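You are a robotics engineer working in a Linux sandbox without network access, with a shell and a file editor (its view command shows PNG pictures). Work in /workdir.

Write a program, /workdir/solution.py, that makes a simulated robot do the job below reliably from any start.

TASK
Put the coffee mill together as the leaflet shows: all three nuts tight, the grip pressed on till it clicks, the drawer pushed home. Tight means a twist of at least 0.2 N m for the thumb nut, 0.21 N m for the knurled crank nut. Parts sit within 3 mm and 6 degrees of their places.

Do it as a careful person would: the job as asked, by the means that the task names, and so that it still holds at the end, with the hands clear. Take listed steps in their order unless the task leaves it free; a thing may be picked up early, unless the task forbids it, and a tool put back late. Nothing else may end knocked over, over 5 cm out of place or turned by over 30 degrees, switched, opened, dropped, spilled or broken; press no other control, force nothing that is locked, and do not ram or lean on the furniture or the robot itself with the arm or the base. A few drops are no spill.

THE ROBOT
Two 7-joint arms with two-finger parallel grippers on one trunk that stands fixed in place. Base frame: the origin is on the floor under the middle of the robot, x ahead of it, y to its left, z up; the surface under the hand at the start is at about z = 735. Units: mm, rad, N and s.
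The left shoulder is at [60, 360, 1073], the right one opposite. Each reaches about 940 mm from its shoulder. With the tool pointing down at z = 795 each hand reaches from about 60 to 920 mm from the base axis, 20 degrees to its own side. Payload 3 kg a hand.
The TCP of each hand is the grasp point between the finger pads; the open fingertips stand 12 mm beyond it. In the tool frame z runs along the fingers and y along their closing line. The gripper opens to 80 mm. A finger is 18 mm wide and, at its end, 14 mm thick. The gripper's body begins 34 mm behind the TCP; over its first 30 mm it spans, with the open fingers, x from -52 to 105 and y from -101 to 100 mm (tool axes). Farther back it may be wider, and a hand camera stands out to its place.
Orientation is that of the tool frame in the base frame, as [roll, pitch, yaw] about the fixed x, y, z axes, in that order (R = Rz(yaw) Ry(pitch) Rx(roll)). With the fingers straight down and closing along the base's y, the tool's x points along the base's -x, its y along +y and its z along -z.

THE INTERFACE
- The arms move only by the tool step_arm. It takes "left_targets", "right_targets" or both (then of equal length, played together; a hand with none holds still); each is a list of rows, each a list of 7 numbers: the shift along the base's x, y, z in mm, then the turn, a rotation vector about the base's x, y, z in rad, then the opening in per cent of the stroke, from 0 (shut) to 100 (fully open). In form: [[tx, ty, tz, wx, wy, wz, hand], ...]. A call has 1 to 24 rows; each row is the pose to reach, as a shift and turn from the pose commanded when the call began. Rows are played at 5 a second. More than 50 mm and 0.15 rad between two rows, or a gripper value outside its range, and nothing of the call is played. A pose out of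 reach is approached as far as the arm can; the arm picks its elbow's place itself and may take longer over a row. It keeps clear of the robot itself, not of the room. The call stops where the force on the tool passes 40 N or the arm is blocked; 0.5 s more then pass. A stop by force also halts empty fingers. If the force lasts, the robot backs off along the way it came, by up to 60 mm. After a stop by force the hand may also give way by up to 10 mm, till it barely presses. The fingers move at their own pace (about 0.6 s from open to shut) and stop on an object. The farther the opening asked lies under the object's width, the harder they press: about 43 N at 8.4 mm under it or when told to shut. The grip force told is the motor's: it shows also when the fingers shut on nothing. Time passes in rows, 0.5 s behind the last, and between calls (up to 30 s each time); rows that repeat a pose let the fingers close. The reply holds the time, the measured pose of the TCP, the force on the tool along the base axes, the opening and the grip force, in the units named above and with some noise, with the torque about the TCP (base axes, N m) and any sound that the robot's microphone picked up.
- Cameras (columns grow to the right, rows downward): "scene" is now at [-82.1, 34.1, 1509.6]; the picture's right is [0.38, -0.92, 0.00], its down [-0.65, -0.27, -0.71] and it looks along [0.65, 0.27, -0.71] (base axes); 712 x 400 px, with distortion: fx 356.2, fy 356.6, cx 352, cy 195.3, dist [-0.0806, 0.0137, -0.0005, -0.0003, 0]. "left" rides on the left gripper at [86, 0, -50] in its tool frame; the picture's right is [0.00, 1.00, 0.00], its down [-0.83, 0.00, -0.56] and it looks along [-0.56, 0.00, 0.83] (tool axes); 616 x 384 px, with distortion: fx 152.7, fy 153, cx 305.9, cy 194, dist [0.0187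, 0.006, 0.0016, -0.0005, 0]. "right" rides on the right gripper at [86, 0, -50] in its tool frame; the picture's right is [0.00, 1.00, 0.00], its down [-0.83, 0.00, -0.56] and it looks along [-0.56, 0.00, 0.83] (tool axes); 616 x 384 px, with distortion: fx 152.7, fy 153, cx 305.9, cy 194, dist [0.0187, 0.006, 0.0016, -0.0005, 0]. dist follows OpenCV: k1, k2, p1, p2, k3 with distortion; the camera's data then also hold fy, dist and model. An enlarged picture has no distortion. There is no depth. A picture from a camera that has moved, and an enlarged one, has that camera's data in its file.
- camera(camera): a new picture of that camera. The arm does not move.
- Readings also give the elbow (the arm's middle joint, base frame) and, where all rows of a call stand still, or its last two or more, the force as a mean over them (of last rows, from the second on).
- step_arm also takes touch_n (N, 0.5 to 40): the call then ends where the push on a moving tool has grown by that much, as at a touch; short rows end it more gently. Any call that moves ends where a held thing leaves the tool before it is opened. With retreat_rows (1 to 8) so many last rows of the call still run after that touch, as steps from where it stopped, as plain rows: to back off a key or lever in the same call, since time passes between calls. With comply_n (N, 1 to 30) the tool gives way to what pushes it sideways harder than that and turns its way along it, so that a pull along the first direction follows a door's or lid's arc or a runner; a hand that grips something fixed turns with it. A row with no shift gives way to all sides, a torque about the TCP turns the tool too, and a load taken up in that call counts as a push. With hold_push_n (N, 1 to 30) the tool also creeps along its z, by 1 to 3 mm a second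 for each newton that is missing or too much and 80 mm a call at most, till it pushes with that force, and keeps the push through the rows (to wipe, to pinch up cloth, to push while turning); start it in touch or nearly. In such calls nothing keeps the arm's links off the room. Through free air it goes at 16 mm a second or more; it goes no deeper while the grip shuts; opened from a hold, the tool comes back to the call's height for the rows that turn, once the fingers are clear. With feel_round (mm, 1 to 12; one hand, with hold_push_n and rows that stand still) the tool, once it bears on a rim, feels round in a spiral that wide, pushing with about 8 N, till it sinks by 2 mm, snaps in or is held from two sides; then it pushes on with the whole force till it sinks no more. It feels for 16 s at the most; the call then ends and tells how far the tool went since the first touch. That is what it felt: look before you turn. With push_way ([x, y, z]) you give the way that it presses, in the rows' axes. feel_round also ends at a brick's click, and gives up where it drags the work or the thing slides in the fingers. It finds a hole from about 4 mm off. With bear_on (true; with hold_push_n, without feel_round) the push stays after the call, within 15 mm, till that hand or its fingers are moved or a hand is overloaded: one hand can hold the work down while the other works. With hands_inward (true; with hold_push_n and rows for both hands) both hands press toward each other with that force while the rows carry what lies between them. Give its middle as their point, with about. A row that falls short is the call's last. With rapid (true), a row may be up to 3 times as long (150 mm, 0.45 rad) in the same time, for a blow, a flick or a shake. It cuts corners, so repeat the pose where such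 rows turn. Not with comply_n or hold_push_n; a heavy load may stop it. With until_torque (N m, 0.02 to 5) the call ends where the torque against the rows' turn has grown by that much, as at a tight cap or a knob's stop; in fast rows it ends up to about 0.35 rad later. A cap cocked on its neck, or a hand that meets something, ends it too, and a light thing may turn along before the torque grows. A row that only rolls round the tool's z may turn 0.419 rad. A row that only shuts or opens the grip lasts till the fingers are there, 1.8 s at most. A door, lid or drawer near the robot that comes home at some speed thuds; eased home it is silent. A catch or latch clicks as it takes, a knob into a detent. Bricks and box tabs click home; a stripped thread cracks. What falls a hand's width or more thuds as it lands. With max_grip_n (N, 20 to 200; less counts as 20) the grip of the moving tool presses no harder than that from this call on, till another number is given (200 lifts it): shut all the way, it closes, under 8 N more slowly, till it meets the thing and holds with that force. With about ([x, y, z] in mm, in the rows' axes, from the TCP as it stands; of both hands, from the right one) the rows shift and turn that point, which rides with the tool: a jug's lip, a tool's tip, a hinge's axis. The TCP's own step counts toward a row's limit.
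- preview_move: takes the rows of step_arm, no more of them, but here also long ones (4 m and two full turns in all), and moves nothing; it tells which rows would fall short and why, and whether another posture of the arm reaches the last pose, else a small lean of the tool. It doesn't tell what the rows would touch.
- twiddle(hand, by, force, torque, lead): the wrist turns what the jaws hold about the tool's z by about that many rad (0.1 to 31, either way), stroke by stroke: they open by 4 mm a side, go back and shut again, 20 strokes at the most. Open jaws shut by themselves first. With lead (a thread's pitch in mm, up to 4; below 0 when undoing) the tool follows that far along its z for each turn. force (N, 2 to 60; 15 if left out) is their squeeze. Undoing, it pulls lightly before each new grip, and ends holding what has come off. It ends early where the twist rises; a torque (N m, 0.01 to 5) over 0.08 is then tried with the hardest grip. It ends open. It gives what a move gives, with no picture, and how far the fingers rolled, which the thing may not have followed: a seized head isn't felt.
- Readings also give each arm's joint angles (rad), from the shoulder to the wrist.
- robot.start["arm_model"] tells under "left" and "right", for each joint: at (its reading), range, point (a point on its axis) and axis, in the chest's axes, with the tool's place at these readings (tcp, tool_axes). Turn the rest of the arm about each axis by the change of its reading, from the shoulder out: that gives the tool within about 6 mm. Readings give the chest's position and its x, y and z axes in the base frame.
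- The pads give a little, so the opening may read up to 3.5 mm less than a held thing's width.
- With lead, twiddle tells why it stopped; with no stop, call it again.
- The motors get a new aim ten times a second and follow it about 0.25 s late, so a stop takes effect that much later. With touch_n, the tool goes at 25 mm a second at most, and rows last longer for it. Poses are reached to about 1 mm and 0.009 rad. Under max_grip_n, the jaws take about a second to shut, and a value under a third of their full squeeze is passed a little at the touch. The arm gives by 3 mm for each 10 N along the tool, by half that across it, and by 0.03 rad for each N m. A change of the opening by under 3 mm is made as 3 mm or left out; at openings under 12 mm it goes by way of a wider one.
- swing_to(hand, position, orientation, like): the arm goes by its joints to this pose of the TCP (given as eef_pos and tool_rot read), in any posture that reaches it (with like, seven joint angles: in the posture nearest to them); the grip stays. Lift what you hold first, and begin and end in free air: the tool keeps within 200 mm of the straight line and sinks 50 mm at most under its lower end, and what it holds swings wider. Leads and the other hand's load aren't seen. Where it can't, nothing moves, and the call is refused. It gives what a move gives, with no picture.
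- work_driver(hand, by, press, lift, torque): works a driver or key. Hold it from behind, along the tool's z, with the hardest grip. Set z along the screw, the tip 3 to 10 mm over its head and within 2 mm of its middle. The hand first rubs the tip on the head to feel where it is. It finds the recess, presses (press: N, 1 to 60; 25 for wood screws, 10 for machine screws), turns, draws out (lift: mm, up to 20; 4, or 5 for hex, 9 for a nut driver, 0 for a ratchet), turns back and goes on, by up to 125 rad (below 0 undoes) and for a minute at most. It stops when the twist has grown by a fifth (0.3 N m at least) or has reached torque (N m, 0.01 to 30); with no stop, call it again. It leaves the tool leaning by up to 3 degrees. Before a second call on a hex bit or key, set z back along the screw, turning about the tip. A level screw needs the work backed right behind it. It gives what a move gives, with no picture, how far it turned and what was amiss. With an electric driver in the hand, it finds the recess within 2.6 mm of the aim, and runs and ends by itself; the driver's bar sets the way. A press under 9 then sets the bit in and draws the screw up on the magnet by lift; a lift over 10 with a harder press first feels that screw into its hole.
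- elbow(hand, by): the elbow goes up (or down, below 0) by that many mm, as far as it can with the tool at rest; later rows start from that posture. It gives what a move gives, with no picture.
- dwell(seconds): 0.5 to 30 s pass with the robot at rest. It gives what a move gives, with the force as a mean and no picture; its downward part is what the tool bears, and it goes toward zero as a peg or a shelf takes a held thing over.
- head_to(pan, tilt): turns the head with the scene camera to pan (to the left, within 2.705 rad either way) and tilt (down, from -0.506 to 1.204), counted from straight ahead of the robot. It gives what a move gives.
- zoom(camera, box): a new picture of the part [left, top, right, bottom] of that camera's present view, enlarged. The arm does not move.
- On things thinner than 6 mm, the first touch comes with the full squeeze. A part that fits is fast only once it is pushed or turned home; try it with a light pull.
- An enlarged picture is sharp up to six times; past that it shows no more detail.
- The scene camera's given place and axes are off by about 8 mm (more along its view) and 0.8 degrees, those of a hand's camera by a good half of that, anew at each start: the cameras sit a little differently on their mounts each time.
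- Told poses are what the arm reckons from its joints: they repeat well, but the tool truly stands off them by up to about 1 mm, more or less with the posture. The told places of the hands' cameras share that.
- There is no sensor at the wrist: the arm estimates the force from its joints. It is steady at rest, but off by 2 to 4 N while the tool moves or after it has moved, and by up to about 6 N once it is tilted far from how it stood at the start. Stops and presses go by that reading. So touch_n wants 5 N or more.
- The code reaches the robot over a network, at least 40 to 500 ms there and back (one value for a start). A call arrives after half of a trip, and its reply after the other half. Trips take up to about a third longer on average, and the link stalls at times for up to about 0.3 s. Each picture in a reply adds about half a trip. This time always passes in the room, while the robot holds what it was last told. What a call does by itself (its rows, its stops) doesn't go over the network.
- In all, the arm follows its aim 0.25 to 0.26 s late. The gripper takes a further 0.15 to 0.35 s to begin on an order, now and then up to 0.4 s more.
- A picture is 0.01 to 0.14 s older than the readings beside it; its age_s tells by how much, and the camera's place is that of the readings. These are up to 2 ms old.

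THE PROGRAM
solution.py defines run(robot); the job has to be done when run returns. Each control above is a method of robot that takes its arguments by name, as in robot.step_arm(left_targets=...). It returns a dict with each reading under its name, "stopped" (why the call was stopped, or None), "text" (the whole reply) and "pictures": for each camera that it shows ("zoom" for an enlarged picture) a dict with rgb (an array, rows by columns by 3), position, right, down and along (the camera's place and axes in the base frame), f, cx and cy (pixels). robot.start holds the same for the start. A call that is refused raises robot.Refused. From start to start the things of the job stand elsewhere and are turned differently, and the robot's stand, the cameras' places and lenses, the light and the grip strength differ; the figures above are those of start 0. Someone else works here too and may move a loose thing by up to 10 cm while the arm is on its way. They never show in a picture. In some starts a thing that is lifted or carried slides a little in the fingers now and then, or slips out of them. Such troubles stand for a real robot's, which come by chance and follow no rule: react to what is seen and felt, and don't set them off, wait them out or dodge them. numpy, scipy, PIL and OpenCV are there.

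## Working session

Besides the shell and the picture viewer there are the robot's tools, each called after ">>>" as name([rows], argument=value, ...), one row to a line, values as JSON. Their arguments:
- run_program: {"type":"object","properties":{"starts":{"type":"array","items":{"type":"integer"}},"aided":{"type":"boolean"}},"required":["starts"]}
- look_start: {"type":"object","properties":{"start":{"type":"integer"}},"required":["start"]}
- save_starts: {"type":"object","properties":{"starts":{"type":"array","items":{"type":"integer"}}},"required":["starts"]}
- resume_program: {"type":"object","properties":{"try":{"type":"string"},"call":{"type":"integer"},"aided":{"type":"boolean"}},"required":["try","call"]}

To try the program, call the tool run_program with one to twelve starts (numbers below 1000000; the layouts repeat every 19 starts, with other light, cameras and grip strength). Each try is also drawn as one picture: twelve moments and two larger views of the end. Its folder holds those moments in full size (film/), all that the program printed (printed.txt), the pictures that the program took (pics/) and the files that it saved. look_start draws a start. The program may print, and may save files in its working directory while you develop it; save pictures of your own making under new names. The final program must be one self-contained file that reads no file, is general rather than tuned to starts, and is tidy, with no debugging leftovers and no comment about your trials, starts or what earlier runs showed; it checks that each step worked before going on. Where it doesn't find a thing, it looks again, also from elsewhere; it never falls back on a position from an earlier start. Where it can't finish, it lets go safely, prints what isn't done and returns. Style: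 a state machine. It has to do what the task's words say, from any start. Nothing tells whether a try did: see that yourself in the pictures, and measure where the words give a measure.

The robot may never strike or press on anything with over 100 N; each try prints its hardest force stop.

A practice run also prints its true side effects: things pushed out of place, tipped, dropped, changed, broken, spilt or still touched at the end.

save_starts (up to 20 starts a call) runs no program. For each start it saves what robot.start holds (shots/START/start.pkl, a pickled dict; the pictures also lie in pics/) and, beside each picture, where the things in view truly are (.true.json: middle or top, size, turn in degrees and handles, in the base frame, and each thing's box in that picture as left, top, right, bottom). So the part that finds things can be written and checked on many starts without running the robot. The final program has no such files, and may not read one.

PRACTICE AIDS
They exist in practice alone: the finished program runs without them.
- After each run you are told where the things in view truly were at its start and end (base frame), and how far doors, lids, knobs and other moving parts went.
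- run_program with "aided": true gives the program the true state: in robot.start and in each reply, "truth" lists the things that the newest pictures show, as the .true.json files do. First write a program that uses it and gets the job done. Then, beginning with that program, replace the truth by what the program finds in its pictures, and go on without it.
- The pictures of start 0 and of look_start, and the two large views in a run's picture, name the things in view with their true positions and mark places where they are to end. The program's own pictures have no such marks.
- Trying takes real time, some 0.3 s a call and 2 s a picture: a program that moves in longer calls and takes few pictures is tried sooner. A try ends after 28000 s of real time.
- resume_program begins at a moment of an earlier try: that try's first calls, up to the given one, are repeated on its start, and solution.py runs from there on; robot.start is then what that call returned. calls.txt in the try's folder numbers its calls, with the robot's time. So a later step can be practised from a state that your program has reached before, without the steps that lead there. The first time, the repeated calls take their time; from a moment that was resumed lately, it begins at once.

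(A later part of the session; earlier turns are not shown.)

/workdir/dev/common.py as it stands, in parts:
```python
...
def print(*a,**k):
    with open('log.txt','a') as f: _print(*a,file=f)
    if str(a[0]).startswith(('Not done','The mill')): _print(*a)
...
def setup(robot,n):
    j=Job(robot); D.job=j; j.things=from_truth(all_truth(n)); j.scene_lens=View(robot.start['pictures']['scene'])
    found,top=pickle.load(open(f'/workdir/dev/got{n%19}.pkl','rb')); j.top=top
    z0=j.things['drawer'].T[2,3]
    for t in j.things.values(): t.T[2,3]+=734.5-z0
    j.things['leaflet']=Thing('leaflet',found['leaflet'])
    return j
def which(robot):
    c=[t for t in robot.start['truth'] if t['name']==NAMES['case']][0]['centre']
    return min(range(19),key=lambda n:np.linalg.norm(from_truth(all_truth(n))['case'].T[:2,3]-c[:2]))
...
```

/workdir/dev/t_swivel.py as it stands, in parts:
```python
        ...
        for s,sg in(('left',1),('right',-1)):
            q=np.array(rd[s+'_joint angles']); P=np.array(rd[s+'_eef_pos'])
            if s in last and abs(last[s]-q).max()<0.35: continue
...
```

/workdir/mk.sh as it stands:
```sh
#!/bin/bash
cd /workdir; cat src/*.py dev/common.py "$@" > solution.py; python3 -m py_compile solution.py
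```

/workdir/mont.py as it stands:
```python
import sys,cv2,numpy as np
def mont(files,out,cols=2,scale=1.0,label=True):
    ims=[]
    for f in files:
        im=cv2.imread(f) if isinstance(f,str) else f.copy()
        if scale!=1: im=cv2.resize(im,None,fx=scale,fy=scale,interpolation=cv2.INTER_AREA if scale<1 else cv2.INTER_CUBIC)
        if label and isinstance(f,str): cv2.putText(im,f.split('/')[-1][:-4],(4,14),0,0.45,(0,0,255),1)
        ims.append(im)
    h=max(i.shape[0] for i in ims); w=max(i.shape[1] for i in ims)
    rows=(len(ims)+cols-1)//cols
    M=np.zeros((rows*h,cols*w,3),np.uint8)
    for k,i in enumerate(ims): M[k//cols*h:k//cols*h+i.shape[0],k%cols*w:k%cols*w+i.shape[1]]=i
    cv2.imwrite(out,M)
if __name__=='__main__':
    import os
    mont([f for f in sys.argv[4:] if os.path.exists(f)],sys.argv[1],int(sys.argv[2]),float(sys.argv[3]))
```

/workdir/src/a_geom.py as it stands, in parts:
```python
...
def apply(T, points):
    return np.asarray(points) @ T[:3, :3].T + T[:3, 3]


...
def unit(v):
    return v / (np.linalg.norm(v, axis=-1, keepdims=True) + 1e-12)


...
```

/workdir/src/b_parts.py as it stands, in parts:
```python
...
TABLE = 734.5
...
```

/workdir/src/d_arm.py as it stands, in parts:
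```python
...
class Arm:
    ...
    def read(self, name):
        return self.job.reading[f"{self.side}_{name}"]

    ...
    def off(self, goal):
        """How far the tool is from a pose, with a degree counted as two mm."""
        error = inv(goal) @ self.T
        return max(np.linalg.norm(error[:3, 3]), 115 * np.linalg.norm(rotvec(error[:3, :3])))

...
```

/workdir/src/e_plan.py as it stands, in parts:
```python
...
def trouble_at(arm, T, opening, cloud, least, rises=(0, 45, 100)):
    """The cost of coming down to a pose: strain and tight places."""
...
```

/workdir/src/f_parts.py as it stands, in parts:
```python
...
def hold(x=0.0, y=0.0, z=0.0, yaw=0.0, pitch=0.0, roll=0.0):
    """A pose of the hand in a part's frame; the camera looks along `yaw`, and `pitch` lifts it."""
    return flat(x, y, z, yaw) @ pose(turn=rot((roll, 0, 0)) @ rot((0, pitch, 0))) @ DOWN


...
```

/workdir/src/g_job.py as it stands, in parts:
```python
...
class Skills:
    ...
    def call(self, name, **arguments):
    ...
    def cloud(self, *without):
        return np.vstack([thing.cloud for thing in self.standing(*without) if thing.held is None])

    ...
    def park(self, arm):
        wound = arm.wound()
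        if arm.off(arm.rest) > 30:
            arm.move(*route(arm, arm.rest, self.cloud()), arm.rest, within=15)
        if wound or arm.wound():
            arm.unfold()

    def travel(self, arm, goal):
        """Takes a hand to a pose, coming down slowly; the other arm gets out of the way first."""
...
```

```bash
cd /workdir && cat > dev/e_elbow.py <<'EOF'
def run(robot):
    n=which(robot); j=setup(robot,n); rng=np.random.default_rng(5); USE=n in (0,3)
    def out(a):
        w=apply(a.T,(0,0,-207))-a.shoulder
        return a.sign*(np.array(a.read('elbow'))-a.shoulder)@np.cross((0,0,1),unit(w*(1,1,0)))
    def rep(a,tag): print(tag,a.side[0],'t',j.reading['t'],a.T[:3,3].round(),f'out {out(a):.0f}',np.round(a.read('joint angles'),2))
    def lift(a):
        if USE and abs(out(a))>70:
            T=a.T; j.call('elbow',hand=a.side,by=300); rep(a,f'    elbow off {a.off(T):.1f}')
    Arm.wound=lambda a:False
    for a in j.arms: j.park(a); rep(a,'park'); lift(a)
    last=j.arms[1]
    for k in range(30):
        a=j.arms[k//2%2]
        for _ in range(300):
            T=hold(rng.uniform(420,850),a.sign*rng.uniform(-200,300),TABLE+rng.choice([300,330]),rng.uniform(0,7),rng.choice([0,0.35]))
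            if trouble_at(a,T,80,j.cloud(),10,(0,30))<3: break
        try:
            if a is not last: j.park(last); rep(last,'park'); lift(last)
            lift(a); j.travel(a,T); rep(a,'goal'); last=a
        except Trouble as e: print(e); rep(a,'FAIL'); last=a
EOF
./mk.sh dev/e_elbow.py
```

```text
(no output)
```

>>> run_program(starts=[0,11], aided=true)

```text
start 0: the program ran to its end; ended at 244 s after 86 calls; force stops 0; side effects: none; picture: runs/043_start0/film.png
truly, at the start (base frame, mm): coffee mill case middle [547.0, 468.0, 808.0], turned 179.0 degrees; ring burr middle [541.0, 595.0, 748.0], turned 174.0 degrees; burr spindle middle [636.0, 631.0, 804.0], turned -102.0 degrees; brass mill hopper middle [619.0, 771.0, 757.0], turned 122.0 degrees; bearing bridge middle [416.0, 692.0, 740.0], turned -78.0 degrees; mill crank middle [684.0, 20.0, 748.0], turned -81.0 degrees; wooden mill drawer middle [700.0, 383.0, 754.0], turned -179.0 degrees; thumb nut middle [536.0, 314.0, 742.0], turned 99.0 degrees; thumb nut middle [506.0, 114.0, 742.0], turned -45.0 degrees; knurled crank nut middle [610.0, 280.0, 745.0], turned -130.0 degrees; crank grip middle [571.0, 121.0, 752.0], turned 9.0 degrees; spindle block middle [636.0, 631.0, 742.0], turned -102.0 degrees; table up button middle [345.0, 40.0, 692.0], slid to -0.0 (shut 0.0, open 2.0); table down button middle [345.0, -3.0, 692.0], slid to -0.0 (shut 0.0, open 2.0); sit-stand table top middle [696.0, 445.0, 688.0], slid to -0.0 (shut 0.0, open 400.0)
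truly, at the end (base frame, mm): coffee mill case middle [547.0, 468.0, 808.0], turned 179.0 degrees; ring burr middle [541.0, 595.0, 748.0], turned 174.0 degrees; burr spindle middle [636.0, 631.0, 804.0], turned -102.0 degrees; brass mill hopper middle [619.0, 771.0, 757.0], turned 122.0 degrees; bearing bridge middle [416.0, 692.0, 740.0], turned -78.0 degrees; mill crank middle [684.0, 20.0, 748.0], turned -81.0 degrees; wooden mill drawer middle [700.0, 383.0, 754.0], turned -179.0 degrees; thumb nut middle [536.0, 314.0, 742.0], turned 99.0 degrees; thumb nut middle [506.0, 114.0, 742.0], turned -45.0 degrees; knurled crank nut middle [610.0, 280.0, 745.0], turned -130.0 degrees; crank grip middle [571.0, 121.0, 752.0], turned 9.0 degrees; table down button middle [345.0, -3.0, 692.0], slid to -0.0 (shut 0.0, open 2.0); table up button middle [345.0, 40.0, 692.0], slid to -0.0 (shut 0.0, open 2.0)
truly, parts that move: table up button slides from 0 (shut) to 2 (open) mm: -0 at the start, -0 to -0 on the way, -0 at the end; table down button slides from 0 (shut) to 2 (open) mm: -0 at the start, -0 to -0 on the way, -0 at the end; sit-stand table top slides from 0 (shut) to 400 (open) mm: -0 at the start, -0 to -0 on the way, -0 at the end

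start 11: the program ran to its end; ended at 232 s after 64 calls; force stops 0; side effects: none; picture: runs/043_start11/film.png
truly, at the start (base frame, mm): coffee mill case middle [524.0, 401.0, 808.0], turned 176.0 degrees; ring burr middle [561.0, 647.0, 748.0], turned -58.0 degrees; burr spindle middle [581.0, 528.0, 804.0], turned -93.0 degrees; brass mill hopper middle [730.0, 454.0, 757.0], turned -11.0 degrees; bearing bridge middle [460.0, 674.0, 740.0], turned -83.0 degrees; mill crank middle [629.0, 287.0, 748.0], turned 3.0 degrees; wooden mill drawer middle [726.0, -96.0, 754.0], turned 35.0 degrees; thumb nut middle [638.0, 184.0, 742.0], turned -81.0 degrees; thumb nut middle [456.0, 142.0, 742.0], turned 102.0 degrees; knurled crank nut middle [693.0, 148.0, 745.0], turned -164.0 degrees; crank grip middle [696.0, 340.0, 752.0], turned 69.0 degrees; spindle block middle [581.0, 528.0, 742.0], turned -93.0 degrees; table up button middle [395.0, -60.0, 692.0], slid to -0.0 (shut 0.0, open 2.0); table down button middle [395.0, -103.0, 692.0], slid to -0.0 (shut 0.0, open 2.0)
truly, at the end (base frame, mm): coffee mill case middle [524.0, 401.0, 808.0], turned 176.0 degrees; ring burr middle [561.0, 647.0, 748.0], turned -58.0 degrees; burr spindle middle [581.0, 528.0, 804.0], turned -93.0 degrees; brass mill hopper middle [730.0, 454.0, 757.0], turned -11.0 degrees; bearing bridge middle [460.0, 674.0, 740.0], turned -83.0 degrees; mill crank middle [629.0, 287.0, 748.0], turned 3.0 degrees; wooden mill drawer middle [726.0, -96.0, 754.0], turned 35.0 degrees; thumb nut middle [638.0, 184.0, 742.0], turned -81.0 degrees; thumb nut middle [456.0, 142.0, 742.0], turned 102.0 degrees; knurled crank nut middle [693.0, 148.0, 745.0], turned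 -164.0 degrees; crank grip middle [696.0, 340.0, 752.0], turned 69.0 degrees; table up button middle [395.0, -60.0, 692.0], slid to -0.0 (shut 0.0, open 2.0); table down button middle [395.0, -103.0, 692.0], slid to -0.0 (shut 0.0, open 2.0)
truly, parts that move: table up button slides from 0 (shut) to 2 (open) mm: -0 at the start, -0 to -0 on the way, -0 at the end; table down button slides from 0 (shut) to 2 (open) mm: -0 at the start, -0 to -0 on the way, -0 at the end; sit-stand table top slides from 0 (shut) to 400 (open) mm: -0 at the start, -0 to -0 on the way, -0 at the end
```

```bash
cd /workdir; cut -c1-170 runs/043_start0/log.txt | head -48; echo; cut -c1-170 runs/043_start11/log.txt | head -24; for s in 0 11; do grep -c FAIL runs/043_start$s/log.txt; python3 - <<EOF
import re
L=[l for l in open('runs/043_start$s/log.txt') if l.startswith('goal')]
print([float(re.findall(r'\[(.*?)\]',l)[1].split()[2]) for l in L])
EOF
done
```

```text
park l t 2.5 [ 270.  650. 1150.] out 68 [-0.59 -0.67 -0.28  2.47 -0.18  1.33 -0.77]
park r t 7.2 [ 270. -650. 1149.] out 257 [ 0.25 -1.08 -0.81  2.41 -0.7   1.63 -0.26]
   ! 3 elbow ['right hand out of reach, approached as far as the arm can: row 1']
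    elbow off 1.1 r t 9.0 [ 270. -650. 1150.] out 82 [-0.52 -0.68 -0.34  2.46 -0.22  1.34 -0.74]
park r t 9.0 [ 270. -650. 1150.] out 82 [-0.52 -0.68 -0.34  2.46 -0.22  1.34 -0.74]
   ! 4 elbow ['right hand out of reach, approached as far as the arm can: row 1']
    elbow off 0.6 r t 10.1 [ 270. -650. 1150.] out 45 [-0.71 -0.65 -0.19  2.47 -0.12  1.32 -0.83]
goal l t 14.4 [ 443.   -8. 1064.] out -56 [-0.63 -0.19  1.34  2.13  0.22  1.07  0.92]
goal l t 17.6 [ 441.  299. 1035.] out -110 [-0.66 -0.58  0.65  2.63  0.77  1.15  1.16]
park l t 22.0 [ 270.  650. 1150.] out 64 [-0.61 -0.66 -0.26  2.46 -0.16  1.33 -0.79]
goal r t 25.3 [ 607. -286. 1035.] out 27 [-0.33  0.26  0.45  1.82  0.05  1.4   0.48]
goal r t 27.3 [ 589.  -47. 1064.] out 59 [ 0.03  0.54  0.66  1.41 -0.24  1.65  0.27]
park r t 31.9 [ 270. -651. 1150.] out 52 [-0.68 -0.66 -0.22  2.47 -0.13  1.32 -0.82]
goal l t 35.8 [ 712.  234. 1034.] out 32 [-0.12  0.4   0.37  1.64 -0.16  1.13  0.28]
goal l t 43.0 [ 637.   20. 1065.] out 106 [-0.27  0.62  1.04  1.54 -0.55  1.3  -3.17]
park l t 50.8 [ 270.  649. 1150.] out -142 [-1.64 -0.78  0.54  2.46  0.37  1.38 -1.3 ]
   ! 16 elbow ['left hand out of reach, approached as far as the arm can: row 1']
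    elbow off 0.4 l t 52.3 [ 270.  649. 1150.] out -34 [-1.12 -0.65  0.14  2.48  0.09  1.31 -1.02]
goal r t 56.4 [ 614. -200. 1065.] out 4 [ 0.12  0.1   0.16  1.97 -0.02  1.09 -1.95]
goal r t 61.8 [ 426. -266. 1066.] out -57 [-0.09 -0.55  0.32  2.6   0.18  1.08  0.46]
park r t 65.1 [ 270. -650. 1150.] out 127 [-0.3  -0.74 -0.5   2.45 -0.34  1.38 -0.62]
   ! 21 elbow ['right hand out of reach, approached as far as the arm can: row 1']
    elbow off 0.4 r t 66.3 [ 270. -650. 1149.] out 64 [-0.61 -0.66 -0.27  2.47 -0.18  1.33 -0.78]
goal l t 69.5 [ 578.  276. 1065.] out -56 [-1.14 -0.2   1.25  2.15  0.22  1.07  0.27]
goal l t 73.3 [ 714.   31. 1064.] out 97 [-0.15  0.91  1.1   1.13 -0.78  1.51 -1.01]
park l t 78.8 [ 271.  650. 1150.] out 299 [-2.64  1.33  2.29  2.38 -0.87  1.84 -0.06]
   ! 25 elbow ['left hand out of reach, approached as far as the arm can: row 1']
    elbow off 0.2 l t 80.0 [ 271.  650. 1150.] out 263 [-2.86  1.11  2.32  2.4  -0.72  1.65 -0.22]
goal r t 85.8 [ 465. -146. 1065.] out -25 [ 0.35 -0.34  0.21  2.5  -0.31  0.83 -1.89]
goal r t 90.0 [ 584. -157. 1034.] out 13 [ 0.19  0.3   0.19  1.73 -0.03  1.47  0.1 ]
park r t 94.3 [ 270. -650. 1150.] out 120 [-0.34 -0.74 -0.47  2.46 -0.31  1.36 -0.65]
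   ! 30 elbow ['right hand out of reach, approached as far as the arm can: row 1']
    elbow off 0.2 r t 95.6 [ 270. -650. 1150.] out 48 [-0.7  -0.66 -0.2   2.47 -0.12  1.32 -0.83]
   ! 31 elbow ['left hand out of reach, approached as far as the arm can: row 1']
    elbow off 0.2 l t 96.5 [ 272.  650. 1150.] out 263 [-2.86  1.11  2.32  2.4  -0.72  1.65 -0.22]
goal l t 101.1 [ 726.  223. 1064.] out 166 [-0.71  1.01  1.47  1.45 -1.01  1.55 -1.71]
   ! 33 elbow ['left hand out of reach, approached as far as the arm can: row 1']
    elbow off 0.9 l t 103.2 [ 726.  223. 1064.] out 38 [-0.15  0.45  0.44  1.51 -0.2   1.22 -2.1 ]
goal l t 105.6 [ 627.  280. 1064.] out 13 [-0.4   0.09  0.56  1.99 -0.06  1.07 -3.28]
park l t 113.2 [ 268.  651. 1150.] out -67 [-1.3  -0.67  0.28  2.46  0.18  1.33 -1.12]
goal r t 117.2 [ 420.  -10. 1035.] out 42 [-0.3   0.17  1.06  2.02  0.02  1.35  0.51]
goal r t 124.7 [ 789. -214. 1064.] out 88 [-0.37  0.96  1.11  1.04 -0.83  1.56 -3.18]
park r t 132.0 [ 270. -650. 1150.] out 300 [-2.63  1.34  2.29  2.37 -0.87  1.86 -0.06]
   ! 42 elbow ['right hand out of reach, approached as far as the arm can: row 1']
    elbow off 0.9 r t 133.2 [ 270. -650. 1151.] out 264 [-2.85  1.12  2.32  2.4  -0.72  1.66 -0.23]
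goal l t 137.2 [ 530.   45. 1064.] out -194 [-1.42 -0.84  1.53  1.84  1.06  1.7   0.66]
   ! 44 elbow ['left hand out of reach, approached as far as the arm can: row 1']
    elbow off 0.9 l t 139.1 [ 531.   46. 1064.] out -41 [-1.84 -0.2   2.28  1.91  0.48  1.29  1.  ]

park l t 3.2 [ 271.  650. 1150.] out 57 [-0.64 -0.66 -0.24  2.47 -0.15  1.32 -0.8 ]
park r t 8.6 [ 270. -651. 1149.] out 231 [ 0.14 -0.99 -0.77  2.42 -0.62  1.56 -0.33]
park r t 8.6 [ 270. -651. 1149.] out 231 [ 0.14 -0.99 -0.77  2.42 -0.62  1.56 -0.33]
goal l t 14.0 [ 445.   -8. 1064.] out -87 [-0.72 -0.3   1.4   2.13  0.34  1.09  0.83]
goal l t 17.4 [ 441.  300. 1034.] out -125 [-0.74 -0.61  0.71  2.62  0.81  1.18  1.13]
park l t 22.1 [ 270.  649. 1150.] out 51 [-0.67 -0.66 -0.22  2.47 -0.14  1.32 -0.81]
goal r t 25.6 [ 607. -286. 1035.] out -37 [ 0.6   0.27 -0.57  1.82  0.28  1.43  0.31]
goal r t 29.6 [ 588.  -46. 1065.] out -30 [ 0.8   0.47 -0.35  1.42  0.17  1.63  0.01]
park r t 34.4 [ 270. -650. 1149.] out 248 [ 0.22 -1.05 -0.8   2.41 -0.68  1.6  -0.28]
goal l t 40.9 [ 712.  233. 1033.] out 37 [-0.16  0.42  0.42  1.63 -0.18  1.13  0.28]
goal l t 48.5 [ 636.   18. 1065.] out 117 [-0.3   0.67  1.11  1.53 -0.61  1.33 -3.13]
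park l t 56.6 [ 270.  651. 1150.] out -165 [-1.75 -0.81  0.61  2.44  0.44  1.42 -1.36]
goal r t 61.9 [ 613. -201. 1064.] out 126 [ 2.13 -0.48 -1.69  1.95 -0.51  1.19 -1.6 ]
goal r t 66.8 [ 426. -267. 1064.] out 115 [ 0.9  -0.63 -0.6   2.59 -0.38  1.12  0.94]
park r t 70.4 [ 269. -650. 1150.] out 300 [ 0.51 -1.34 -0.85  2.37 -0.87  1.86 -0.07]
goal l t 73.6 [ 578.  275. 1064.] out -255 [-1.56 -1.09  1.31  2.07  1.03  1.55 -0.27]
goal l t 77.6 [ 714.   32. 1065.] out -107 [-2.03 -0.99  1.91  1.12  0.91  1.57 -1.7 ]
park l t 82.5 [ 270.  651. 1150.] out -177 [-1.8  -0.84  0.64  2.45  0.47  1.44 -1.4 ]
goal r t 89.0 [ 466. -146. 1064.] out 232 [ 1.91 -0.88 -1.1   2.41 -1.14  1.41 -1.32]
goal r t 93.5 [ 584. -157. 1034.] out 123 [ 2.54 -0.59 -1.96  1.72 -0.44  1.56  0.4 ]
park r t 98.2 [ 270. -650. 1150.] out -150 [ 1.45  0.78 -2.57  2.45  0.4   1.41 -1.33]
goal l t 103.6 [ 726.  225. 1065.] out -106 [-2.17 -0.66  2.1   1.49  0.57  1.32 -2.52]
goal l t 107.0 [ 626.  278. 1065.] out -41 [-1.94 -0.16  2.04  1.99  0.16  1.08 -3.44]
park l t 114.3 [ 270.  650. 1150.] out 300 [-2.62  1.34  2.29  2.37 -0.87  1.86 -0.06]
0
[1.34, 0.65, 0.45, 0.66, 0.37, 1.04, 0.16, 0.32, 1.25, 1.1, 0.21, 0.19, 1.47, 0.56, 1.06, 1.11, 1.53, 2.42, 2.09, 2.45, 2.07, 2.36, 1.99, 2.36, 2.19, 1.98, 1.48, 0.09, 2.23, 2.23]
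0
[1.4, 0.71, -0.57, -0.35, 0.42, 1.11, -1.69, -0.6, 1.31, 1.91, -1.1, -1.96, 2.1, 2.04, -1.81, -0.53, 2.16, 2.27, 0.13, 0.57, 1.34, 1.6, 0.46, 0.67, 1.89, 1.88, 0.33, -0.02, 1.16, 1.34]
```

```bash
cd /workdir && grep -n "DROPPED bridge\|STROKE\|CONFIRM\|SPOT\|confirm bridge" runs/042_start11/log.txt | sed -n 4,34p | cut -c1-230; ls runs/042_start11 | grep "o1[5-9][0-9]\|o2[0-9][0-9]" | tr '\n' ' '; sed -n '2268,2284p;3085,3095p' runs/042_start11/log.txt | cut -c1-200
```

```text
171:>>> DROPPED bridge [558.15  -3.92 854.5 ] yaw -83.04 tilt [-59.5   -0.06] LIES [([491.0, -8.0, 740.0], -95.0, 0), ([491.0, -8.0, 740.0], -95.0, 0)]
175:   SPOT 122 bridge [558.3   -4.45] TRUE [([491.0, -8.0, 740.0], -95.0, 0)]
250:   [127] confirm bridge 0.65 0.05 lean 3 [491.34  -8.2  734.32] yaw 85.35 tilt [-2.53  0.3 ]
251:   [127] confirm bridge 0.70 0 lean 0 [491.02  -8.21 734.1 ] yaw 85.34 tilt [-0.01  0.03]
254:   [127] confirm bridge 0.65 0.05 lean 3 [491.34  -8.21 734.31] yaw 85.35 tilt [-2.5  0.3]
255:   [127] confirm bridge 0.70 0 lean 0 [491.02  -8.21 734.1 ] yaw 85.34 tilt [-0.01  0.03]
257:   [127] confirm bridge -0.25 0.4498809337307648 lean 88 [473.3   -2.06 739.98] yaw -95.44 tilt [-87.49   3.31]
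258:   CONFIRM [127] bridge 0.70 lean 0 [491.  -8. 739.]
259:   SPOTTED True [491.02  -8.21 734.1 ] yaw 85.34 tilt [-0.01  0.03] [491.02  -8.2  739.3 ]
269:>>> DROPPED bridge [558.2   -5.07 854.5 ] yaw -94.79 tilt [59.37  0.16] LIES [([627.0, -9.0, 746.0], -96.0, 90), ([627.0, -9.0, 746.0], -96.0, 90)]
273:   SPOT 152 bridge [557.2  -5.5] TRUE [([627.0, -9.0, 746.0], -96.0, 90)]
363:   [157] confirm bridge 0.25 0.12269632083977437 lean 91 [605.65   3.21 742.54] yaw 84.58 tilt [-91.22  -0.15]
365:   [157] confirm bridge 0.29 0.10574198797511751 lean 89 [595.65   4.19 742.61] yaw -95.22 tilt [-88.82   0.18]
368:   [157] confirm bridge 0.18 0.14990382200950686 lean 1 [606.06  -3.57 731.46] yaw 84.71 tilt [-1.13 -0.13]
369:   [157] confirm bridge 0.29 0 lean 0 [605.73  -3.46 734.17] yaw 84.62 tilt [-0.01  0.  ]
372:   [157] confirm bridge -0.08 0.22792856282126955 lean 11 [606.56   5.2  744.1 ] yaw -95.17 tilt [ 1.18 11.34]
373:   [157] confirm bridge 0.26 0 lean 0 [606.34   3.24 734.15] yaw -95.40 tilt [0.01 0.01]
376:   [157] confirm bridge -0.07 0.22140780305386065 lean 11 [606.58   5.45 744.26] yaw 84.81 tilt [ -1.28 -11.37]
377:   [157] confirm bridge 0.26 0 lean 0 [606.33   3.23 734.1 ] yaw 84.62 tilt [-0.   -0.01]
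380:   [157] confirm bridge 0.07 0.19284839476805093 lean 3 [606.33   0.48 734.73] yaw -95.29 tilt [1.16 3.29]
381:   [157] confirm bridge 0.25 0 lean 0 [606.14  -0.12 734.54] yaw -95.31 tilt [ 0.01 -0.  ]
382:   CONFIRM [157] bridge 0.29 lean 0 [606.  -3. 739.]
431:   SPOTTED False [557.19  -5.5  899.76] yaw 85.14 tilt [0.11 0.03] [557.2   -5.5  904.96]
432:   SPOT 170 bridge [557.2  -5.5] TRUE [([627.0, -9.0, 746.0], -96.0, 90)]
506:   [175] confirm bridge 0.53 0.05 lean 88 [621.6  -8.8 744.8] yaw -95.34 tilt [-88.29   0.02]
508:   [175] confirm bridge 0.47 0.10618336136668252 lean 92 [632.46 -10.08 742.87] yaw 84.70 tilt [-92.     0.09]
511:   [175] confirm bridge 0.21 0.05 lean 2 [612.39  -0.06 747.08] yaw 84.64 tilt [-1.86  0.1 ]
512:   [175] confirm bridge 0.10 0 lean 0 [612.36  -1.15 734.67] yaw 84.65 tilt [-0. -0.]
513:   CONFIRM [175] bridge 0.53 lean 88 [627.  -9. 745.]
514:   SPOTTED True [621.6  -8.8 744.8] yaw -95.34 tilt [-88.29   0.02] [626.78  -9.29 744.95]
516:>>> STROKE bridge left 5 0.6 [652.13 -11.66 760.99] yaw -5.35 tilt [0. 0.] to [625.07  -9.13 763.19] thing [621.6  -8.8 744.8] yaw -95.34 tilt [-88.29   0.02]
o1508_knurled.jpg o1511_knurled.jpg o1514_knurled.jpg o1517_knurled.jpg o1522_knurled.jpg o1525_knurled.jpg o1527_knurled.jpg o152_bridge.jpg o1530_knurled.jpg o1539_knurled.jpg o1544_knurled.jpg o1550_knurled.jpg o1553_knurled.jpg o155_bridge.jpg o1560_knurled.jpg o1563_knurled.jpg o1566_knurled.jpg o1570_knurled.jpg o1575_knurled.jpg o1578_knurled.jpg o157_bridge.jpg o157_confirm_bridge.jpg o1581_knurled.jpg o1583_knurled.jpg o1591_knurled.jpg o1594_knurled.jpg o1596_knurled.jpg o1598_knurled.jpg o1604_knurled.jpg o1607_knurled.jpg o160_bridge.jpg o1610_knurled.jpg o1613_knurled.jpg o1621_knurled.jpg o1624_knurled.jpg o1627_knurled.jpg o1629_knurled.jpg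 o1634_knurled.jpg o1637_knurled.jpg o1641_knurled.jpg o1643_knurled.jpg o1648_knurled.jpg o164_bridge.jpg o1651_knurled.jpg o1654_knurled.jpg o1658_knurled.jpg o170_bridge.jpg o173_bridge.jpg o175_bridge.jpg o175_confirm_bridge.jpg o1804_end.jpg o185_bridge.jpg o188_bridge.jpg o191_bridge.jpg o194_bridge.jpg o199_bridge.jpg o202_bridge.jpg o204_bridge.jpg o204_confirm_bridge.jpg o209_bridge.jpg o212_bridge.jpg o217_bridge.jpg o220_bridge.jpg o222_bridge.jpg o229_bridge.jpg o232_bridge.jpg o237_bridge.jpg o240_bridge.jpg o246_bridge.jpg o249_bridge.jpg o251_bridge.jpg o254_bridge.jpg o261_bridge.jpg o264_bridge.jpg o266_bridge.jpg o266_confirm_bridge.jpg o269_bridge.jpg o277_bridge.jpg o282_bridge.jpg o285_bridge.jpg o288_bridge.jpg o291_bridge.jpg o296_bridge.jpg o299_bridge.jpg    [455] fit thumb [497.57 -51.16 735.11] yaw 0.15 tilt [-0.01  0.01] share 0.75 | moved [-0.31  0.46  0.38] yaw -0.01 tilt [0.01 0.01]
   [455] fit thumb [497.72 -51.49 734.85] yaw 0.15 tilt [-0.05  0.02] share 0.71 | moved [ 0.15 -0.33 -0.26] yaw 0.00 tilt [-0.05  0.01]
   [458] fit thumb [497.27 -51.66 735.03] yaw 0.14 tilt [-0.07 -0.18] share 0.78 | moved [-0.45 -0.17  0.18] yaw -0.01 tilt [-0.01 -0.2 ]
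   [460] fit thumb [497.39 -51.5  764.38] yaw 0.14 tilt [-0.02 -0.3 ] share 0.79 | moved [-0.01  0.05  0.05] yaw -0.00 tilt [0.01 0.  ]
   [460] fit thumb [497.27 -51.07 764.64] yaw 0.14 tilt [ 0.23 -0.24] share 0.81 | moved [-0.13  0.48  0.31] yaw -0.00 tilt [0.26 0.06]
   [463] fit thumb [588.4  -35.19 760.08] yaw 0.14 tilt [-0.02 -0.3 ] share 0.81 | moved [-0.    0.06  0.05] yaw -0.00 tilt [ 0.01 -0.  ]
   [463] fit thumb [588.24 -34.7  760.36] yaw 0.14 tilt [ 0.29 -0.2 ] share 0.78 | moved [-0.15  0.55  0.33] yaw -0.00 tilt [0.32 0.1 ]
   ! 466 step_arm ['stopped in row 2 (left hand): the force on the tool passed its limit at 45 N (the readings are from after the stop); the commanded pose is now the measured one']
fit: the left arm did not arrive (stopped in row 2 (left hand): the force on the tool passed its limit at 45 N (the readings are from after the stop); the commanded pose is now the measured one)
>>> on_recover thumb1 t 1938.4 w 26.0 call 466
>>> on_relay thumb1 t 1942.6 w 26.0 call 467
   [470] fit thumb [528.5   26.37 760.48] yaw -0.15 tilt [-0.11  0.04] share 0.79 | moved [-0.01  0.05  0.05] yaw -0.00 tilt [0.02 0.  ]
   [470] fit thumb [528.38  26.79 760.72] yaw -0.15 tilt [0.15 0.13] share 0.80 | moved [-0.13  0.46  0.29] yaw -0.00 tilt [0.28 0.09]
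   ! 472 step_arm ["stopped in row 6 (left hand): TOUCH"]
>>> PLAN thumb1 1.5 left True [ 0.  0. 16.] yaw -75.00 tilt [0. 0.]
   goal [-60.    0.  136.7] yaw -150.00 tilt [0. 0.] from [528.    25.06 734.5 ] yaw 0.00 tilt [0. 0.]
>>> on_fetch thumb1 t 1959.5 w 40.0 call 474
   [628] fit crank [ 509.38 -103.03  735.04] yaw -29.19 tilt [ 0.03 -0.1 ] share 0.66 | moved [0.37 0.07 0.02] yaw -0.04 tilt [ 0.01 -0.05]
   [631] fit crank [ 509.9  -102.45  735.04] yaw -29.37 tilt [ 0.12 -0.12] share 0.70 | moved [ 0.17  0.76 -0.01] yaw -0.18 tilt [ 0.09 -0.02]
   [633] fit crank [ 508.81 -102.76  765.3 ] yaw -29.49 tilt [ 0.01 -0.22] share 0.85 | moved [-0.01  0.02 -0.04] yaw 0.06 tilt [0.   0.02]
   [633] fit crank [ 509.03 -102.91  765.08] yaw -29.39 tilt [ 0.11 -0.13] share 0.84 | moved [ 0.25 -0.   -0.26] yaw 0.15 tilt [0.1  0.11]
   [636] fit crank [613.06  60.05 760.03] yaw -60.02 tilt [-0.05 -0.07] share 0.75 | moved [-0.01 -0.09 -0.01] yaw 0.01 tilt [-0.   -0.01]
   [636] fit crank [612.1   61.24 761.12] yaw -59.90 tilt [-0.32  0.22] share 0.87 | moved [-1.52 -0.33  1.08] yaw 0.12 tilt [-0.27  0.29]
   ! 638 step_arm ['stopped in row 2 (left hand): the force on the tool passed its limit at 54 N (the readings are from after the stop); the commanded pose is now the measured one']
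fit: the left arm did not arrive (stopped in row 2 (left hand): the force on the tool passed its limit at 54 N (the readings are from after the stop); the commanded pose is now the measured one)
>>> on_recover crank t 2484.4 w 21.7 call 638
>>> on_relay crank t 2488.6 w 21.7 call 639
   [642] fit crank [552.95 164.96 759.51] yaw -60.07 tilt [ 0.14 -0.19] share 0.22 | moved [ 0.   -0.1   0.01] yaw -0.05 tilt [ 0.   -0.01]
```

```bash
cd /workdir && grep -n "DROPPED crank\|DROPPED bridge\|\] confirm crank\|\] recognise crank" runs/042_start17/log.txt | cut -c1-200 | tail -42; ls runs/042_start17 | grep "o1[23][0-9]\|o3[5-9][0-9]" | tr '\n' ' '
```

```text
1555:   [385] recognise crank 0.29 0.29 [-0.18 -0.09 -0.14] lean 90 [748.13  52.81 745.65] yaw 35.37 tilt [-89.61   4.32]
1557:   [385] recognise crank 0.25 0.25 [-0.26 -0.11 -0.15] lean 90 [745.38  56.23 745.81] yaw 31.58 tilt [-89.78   4.58]
1559:   [385] recognise crank 0.24 0.24 [-0.18 -0.08 -0.13] lean 90 [815.03  95.88 745.8 ] yaw -150.22 tilt [89.54  4.76]
1561:   [385] recognise crank 0.32 0.32 [-0.31 -0.15 -0.16] lean 90 [810.88 103.29 745.76] yaw -144.60 tilt [89.43  4.77]
1563:   [385] recognise crank 0.69 0.69 [-0.33 -0.15 -0.16] lean 171 [738.51  65.31 747.79] yaw -142.07 tilt [ -10.77 -170.21]
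1565:   [385] recognise crank 0.68 0.68 [-0.33 -0.15 -0.16] lean 170 [738.63  65.18 747.73] yaw -160.83 tilt [  18.02 -169.51]
1567:   [385] recognise crank 0.56 0.56 [-0.34 -0.15 -0.16] lean 0 [739.85  66.25 734.6 ] yaw 32.56 tilt [-0.01 -0.  ]
1569:   [385] recognise crank 0.56 0.56 [-0.34 -0.15 -0.16] lean 0 [739.86  66.18 734.6 ] yaw 32.69 tilt [-0.02  0.  ]
1571:   [385] recognise crank 0.35 0.35 [-0.18 -0.09 -0.14] lean 94 [823.19 121.82 747.08] yaw -144.37 tilt [-94.03   5.46]
1573:   [385] recognise crank 0.47 0.47 [-0.35 -0.16 -0.16] lean 86 [761.63  72.75 744.66] yaw 34.88 tilt [-85.79   3.96]
1575:   [385] recognise crank 0.23 0.23 [-0.25 -0.11 -0.15] lean 90 [814.43  97.56 745.9 ] yaw -148.84 tilt [89.78  4.88]
1577:   [385] recognise crank 0.26 0.26 [-0.17 -0.03 -0.07] lean 90 [833.93 106.94 746.02] yaw -151.22 tilt [90.06  4.96]
1579:   [385] recognise crank 0.68 0.68 [-0.33 -0.15 -0.16] lean 170 [738.71  65.31 747.44] yaw -161.24 tilt [  18.42 -169.09]
1581:   [385] recognise crank 0.50 0.50 [-0.34 -0.15 -0.16] lean 170 [824.48 119.93 747.44] yaw -2.12 tilt [  51.23 -161.77]
1583:   [388] recognise crank 0.46 0.46 [-0.51 -0.12 -0.15] lean 0 [738.41  64.37 734.48] yaw 28.46 tilt [-0.   -0.02]
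1585:   [388] recognise crank 0.46 0.46 [-0.51 -0.12 -0.15] lean 0 [738.48  64.42 734.49] yaw 28.46 tilt [-0.   -0.01]
1587:   [388] recognise crank 0.20 0.20 [-0.49 -0.12 -0.14] lean 88 [804.63 109.49 745.59] yaw -151.85 tilt [-87.5    5.34]
1589:   [388] recognise crank 0.20 0.20 [-0.48 -0.12 -0.14] lean 91 [803.28 110.55 746.73] yaw -150.24 tilt [-90.71   6.31]
1591:   [388] recognise crank 0.21 0.21 [-0.46 -0.07 -0.1 ] lean 90 [809.88 100.42 746.37] yaw -158.24 tilt [89.92  5.84]
1593:   [388] recognise crank 0.22 0.22 [-0.47 -0.07 -0.1 ] lean 91 [809.97 100.17 746.5 ] yaw -158.47 tilt [90.5   5.93]
1595:   [388] recognise crank 0.54 0.54 [-0.52 -0.12 -0.14] lean 171 [738.81  65.02 747.98] yaw -127.09 tilt [ -31.91 -167.7 ]
1597:   [388] recognise crank 0.54 0.54 [-0.51 -0.12 -0.14] lean 171 [738.62  65.22 747.94] yaw -162.99 tilt [  21.58 -169.56]
1599:   [388] recognise crank 0.40 0.40 [-0.51 -0.13 -0.15] lean 17 [741.95  64.85 739.61] yaw 28.61 tilt [-16.63   1.52]
1601:   [388] recognise crank 0.40 0.40 [-0.51 -0.13 -0.15] lean 17 [741.43  64.81 740.3 ] yaw 28.40 tilt [-16.54   2.85]
1603:   [388] recognise crank 0.50 0.50 [-0.53 -0.12 -0.14] lean 12 [741.05  65.99 736.9 ] yaw 31.59 tilt [ -2.45 -11.24]
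1605:   [388] recognise crank 0.47 0.47 [-0.51 -0.12 -0.14] lean 10 [741.44  67.19 738.51] yaw 30.89 tilt [  0.96 -10.07]
1607:   [388] recognise crank 0.19 0.19 [-0.53 -0.12 -0.14] lean 20 [810.43 105.49 736.26] yaw -146.16 tilt [20.02 -3.82]
1609:   [388] recognise crank 0.31 0.31 [-0.48 -0.12 -0.13] lean 18 [831.73 112.44 734.08] yaw -152.10 tilt [16.46 -6.38]
1611:   [388] recognise crank 0.29 0.29 [-0.51 -0.13 -0.14] lean 14 [744.05  71.91 753.69] yaw 26.56 tilt [-8.85 11.29]
1613:   [388] recognise crank 0.26 0.26 [-0.5  -0.12 -0.14] lean 14 [744.47  70.39 754.19] yaw 29.39 tilt [-5.87 12.58]
1616:   [390] confirm crank 0.47 0.05 lean 171 [738.59  65.54 748.3 ] yaw -173.79 tilt [  37.07 -166.75]
1617:   [390] confirm crank 0.18 0 lean 0 [739.61  65.96 735.06] yaw 30.91 tilt [0.   0.03]
1620:   [390] confirm crank 0.48 0.05 lean 171 [738.59  65.54 748.29] yaw -174.75 tilt [  38.46 -166.46]
1621:   [390] confirm crank 0.18 0 lean 0 [739.61  65.96 735.06] yaw 30.90 tilt [0.   0.03]
1624:   [390] confirm crank 0.44 0.05 lean 8 [740.46  66.23 737.52] yaw 30.58 tilt [-2.24 -7.81]
1625:   [390] confirm crank 0.21 0 lean 0 [738.77  65.41 734.84] yaw 30.95 tilt [0.   0.01]
1628:   [390] confirm crank 0.43 0.05 lean 11 [741.15  66.53 737.59] yaw 31.16 tilt [ -2.89 -10.72]
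1629:   [390] confirm crank 0.19 0 lean 0 [738.75  65.47 734.87] yaw 31.89 tilt [-0.    0.01]
1632:   [390] confirm crank 0.43 0.05 lean 8 [740.52  66.26 737.64] yaw 30.64 tilt [-2.34 -8.03]
1633:   [390] confirm crank 0.21 0 lean 0 [738.77  65.41 734.84] yaw 30.95 tilt [0.   0.01]
1636:   [390] confirm crank 0.21 0.05 lean 15 [744.77  68.9  746.64] yaw 29.26 tilt [-14.85  -1.98]
1637:   [390] confirm crank 0.07 0 lean 0 [743.88  69.17 734.55] yaw 31.43 tilt [-0. -0.]
o127_bridge.jpg o130_bridge.jpg o133_bridge.jpg o133_confirm_bridge.jpg o137_bridge.jpg o139_bridge.jpg o351_crank.jpg o353_crank.jpg o356_crank.jpg o358_crank.jpg o385_crank.jpg o388_crank.jpg o390_confirm_crank.jpg o390_crank.jpg o393_crank.jpg o395_crank.jpg o398_crank.jpg 
```

```bash
cd /workdir && python3 mont.py /tmp/m.png 3 0.75 runs/042_start11/o157_confirm_bridge.jpg runs/042_start11/o175_confirm_bridge.jpg runs/042_start11/o266_confirm_bridge.jpg runs/042_start11/o127_confirm_bridge.jpg runs/042_start17/o133_confirm_bridge.jpg runs/042_start17/o390_confirm_crank.jpg runs/042_start11/o463_thumb.jpg runs/042_start11/o636_crank.jpg runs/042_start17/o185_confirm_thumb.jpg; sed -n 516,520p runs/042_start11/log.txt | cut -c1-220; grep -n "SPOT 18[0-9]\|SPOT 199" runs/042_start11/log.txt
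```

```text
>>> STROKE bridge left 5 0.6 [652.13 -11.66 760.99] yaw -5.35 tilt [0. 0.] to [625.07  -9.13 763.19] thing [621.6  -8.8 744.8] yaw -95.34 tilt [-88.29   0.02]
>>> on_search bridge t 541.6 w 0.0 call 180
   SPOT 185 bridge [600.05  -6.92] TRUE [([611.0, -8.0, 746.0], -95.0, 90)]
   [185] fit bridge [ 621.38 -186.99  734.59] yaw 13.15 tilt [-0. -0.] share 0.39 | moved [-0.66  0.11  0.01] yaw -1.96 tilt [-0. -0.]
   [185] recognise bridge 0.12 0.12 [-0.13  0.03  0.04] lean 0 [ 621.38 -186.99  734.59] yaw 13.15 tilt [-0. -0.]
518:   SPOT 185 bridge [600.05  -6.92] TRUE [([611.0, -8.0, 746.0], -95.0, 90)]
656:   SPOT 199 bridge [600.05  -6.92] TRUE [([611.0, -8.0, 746.0], -95.0, 90)]
```

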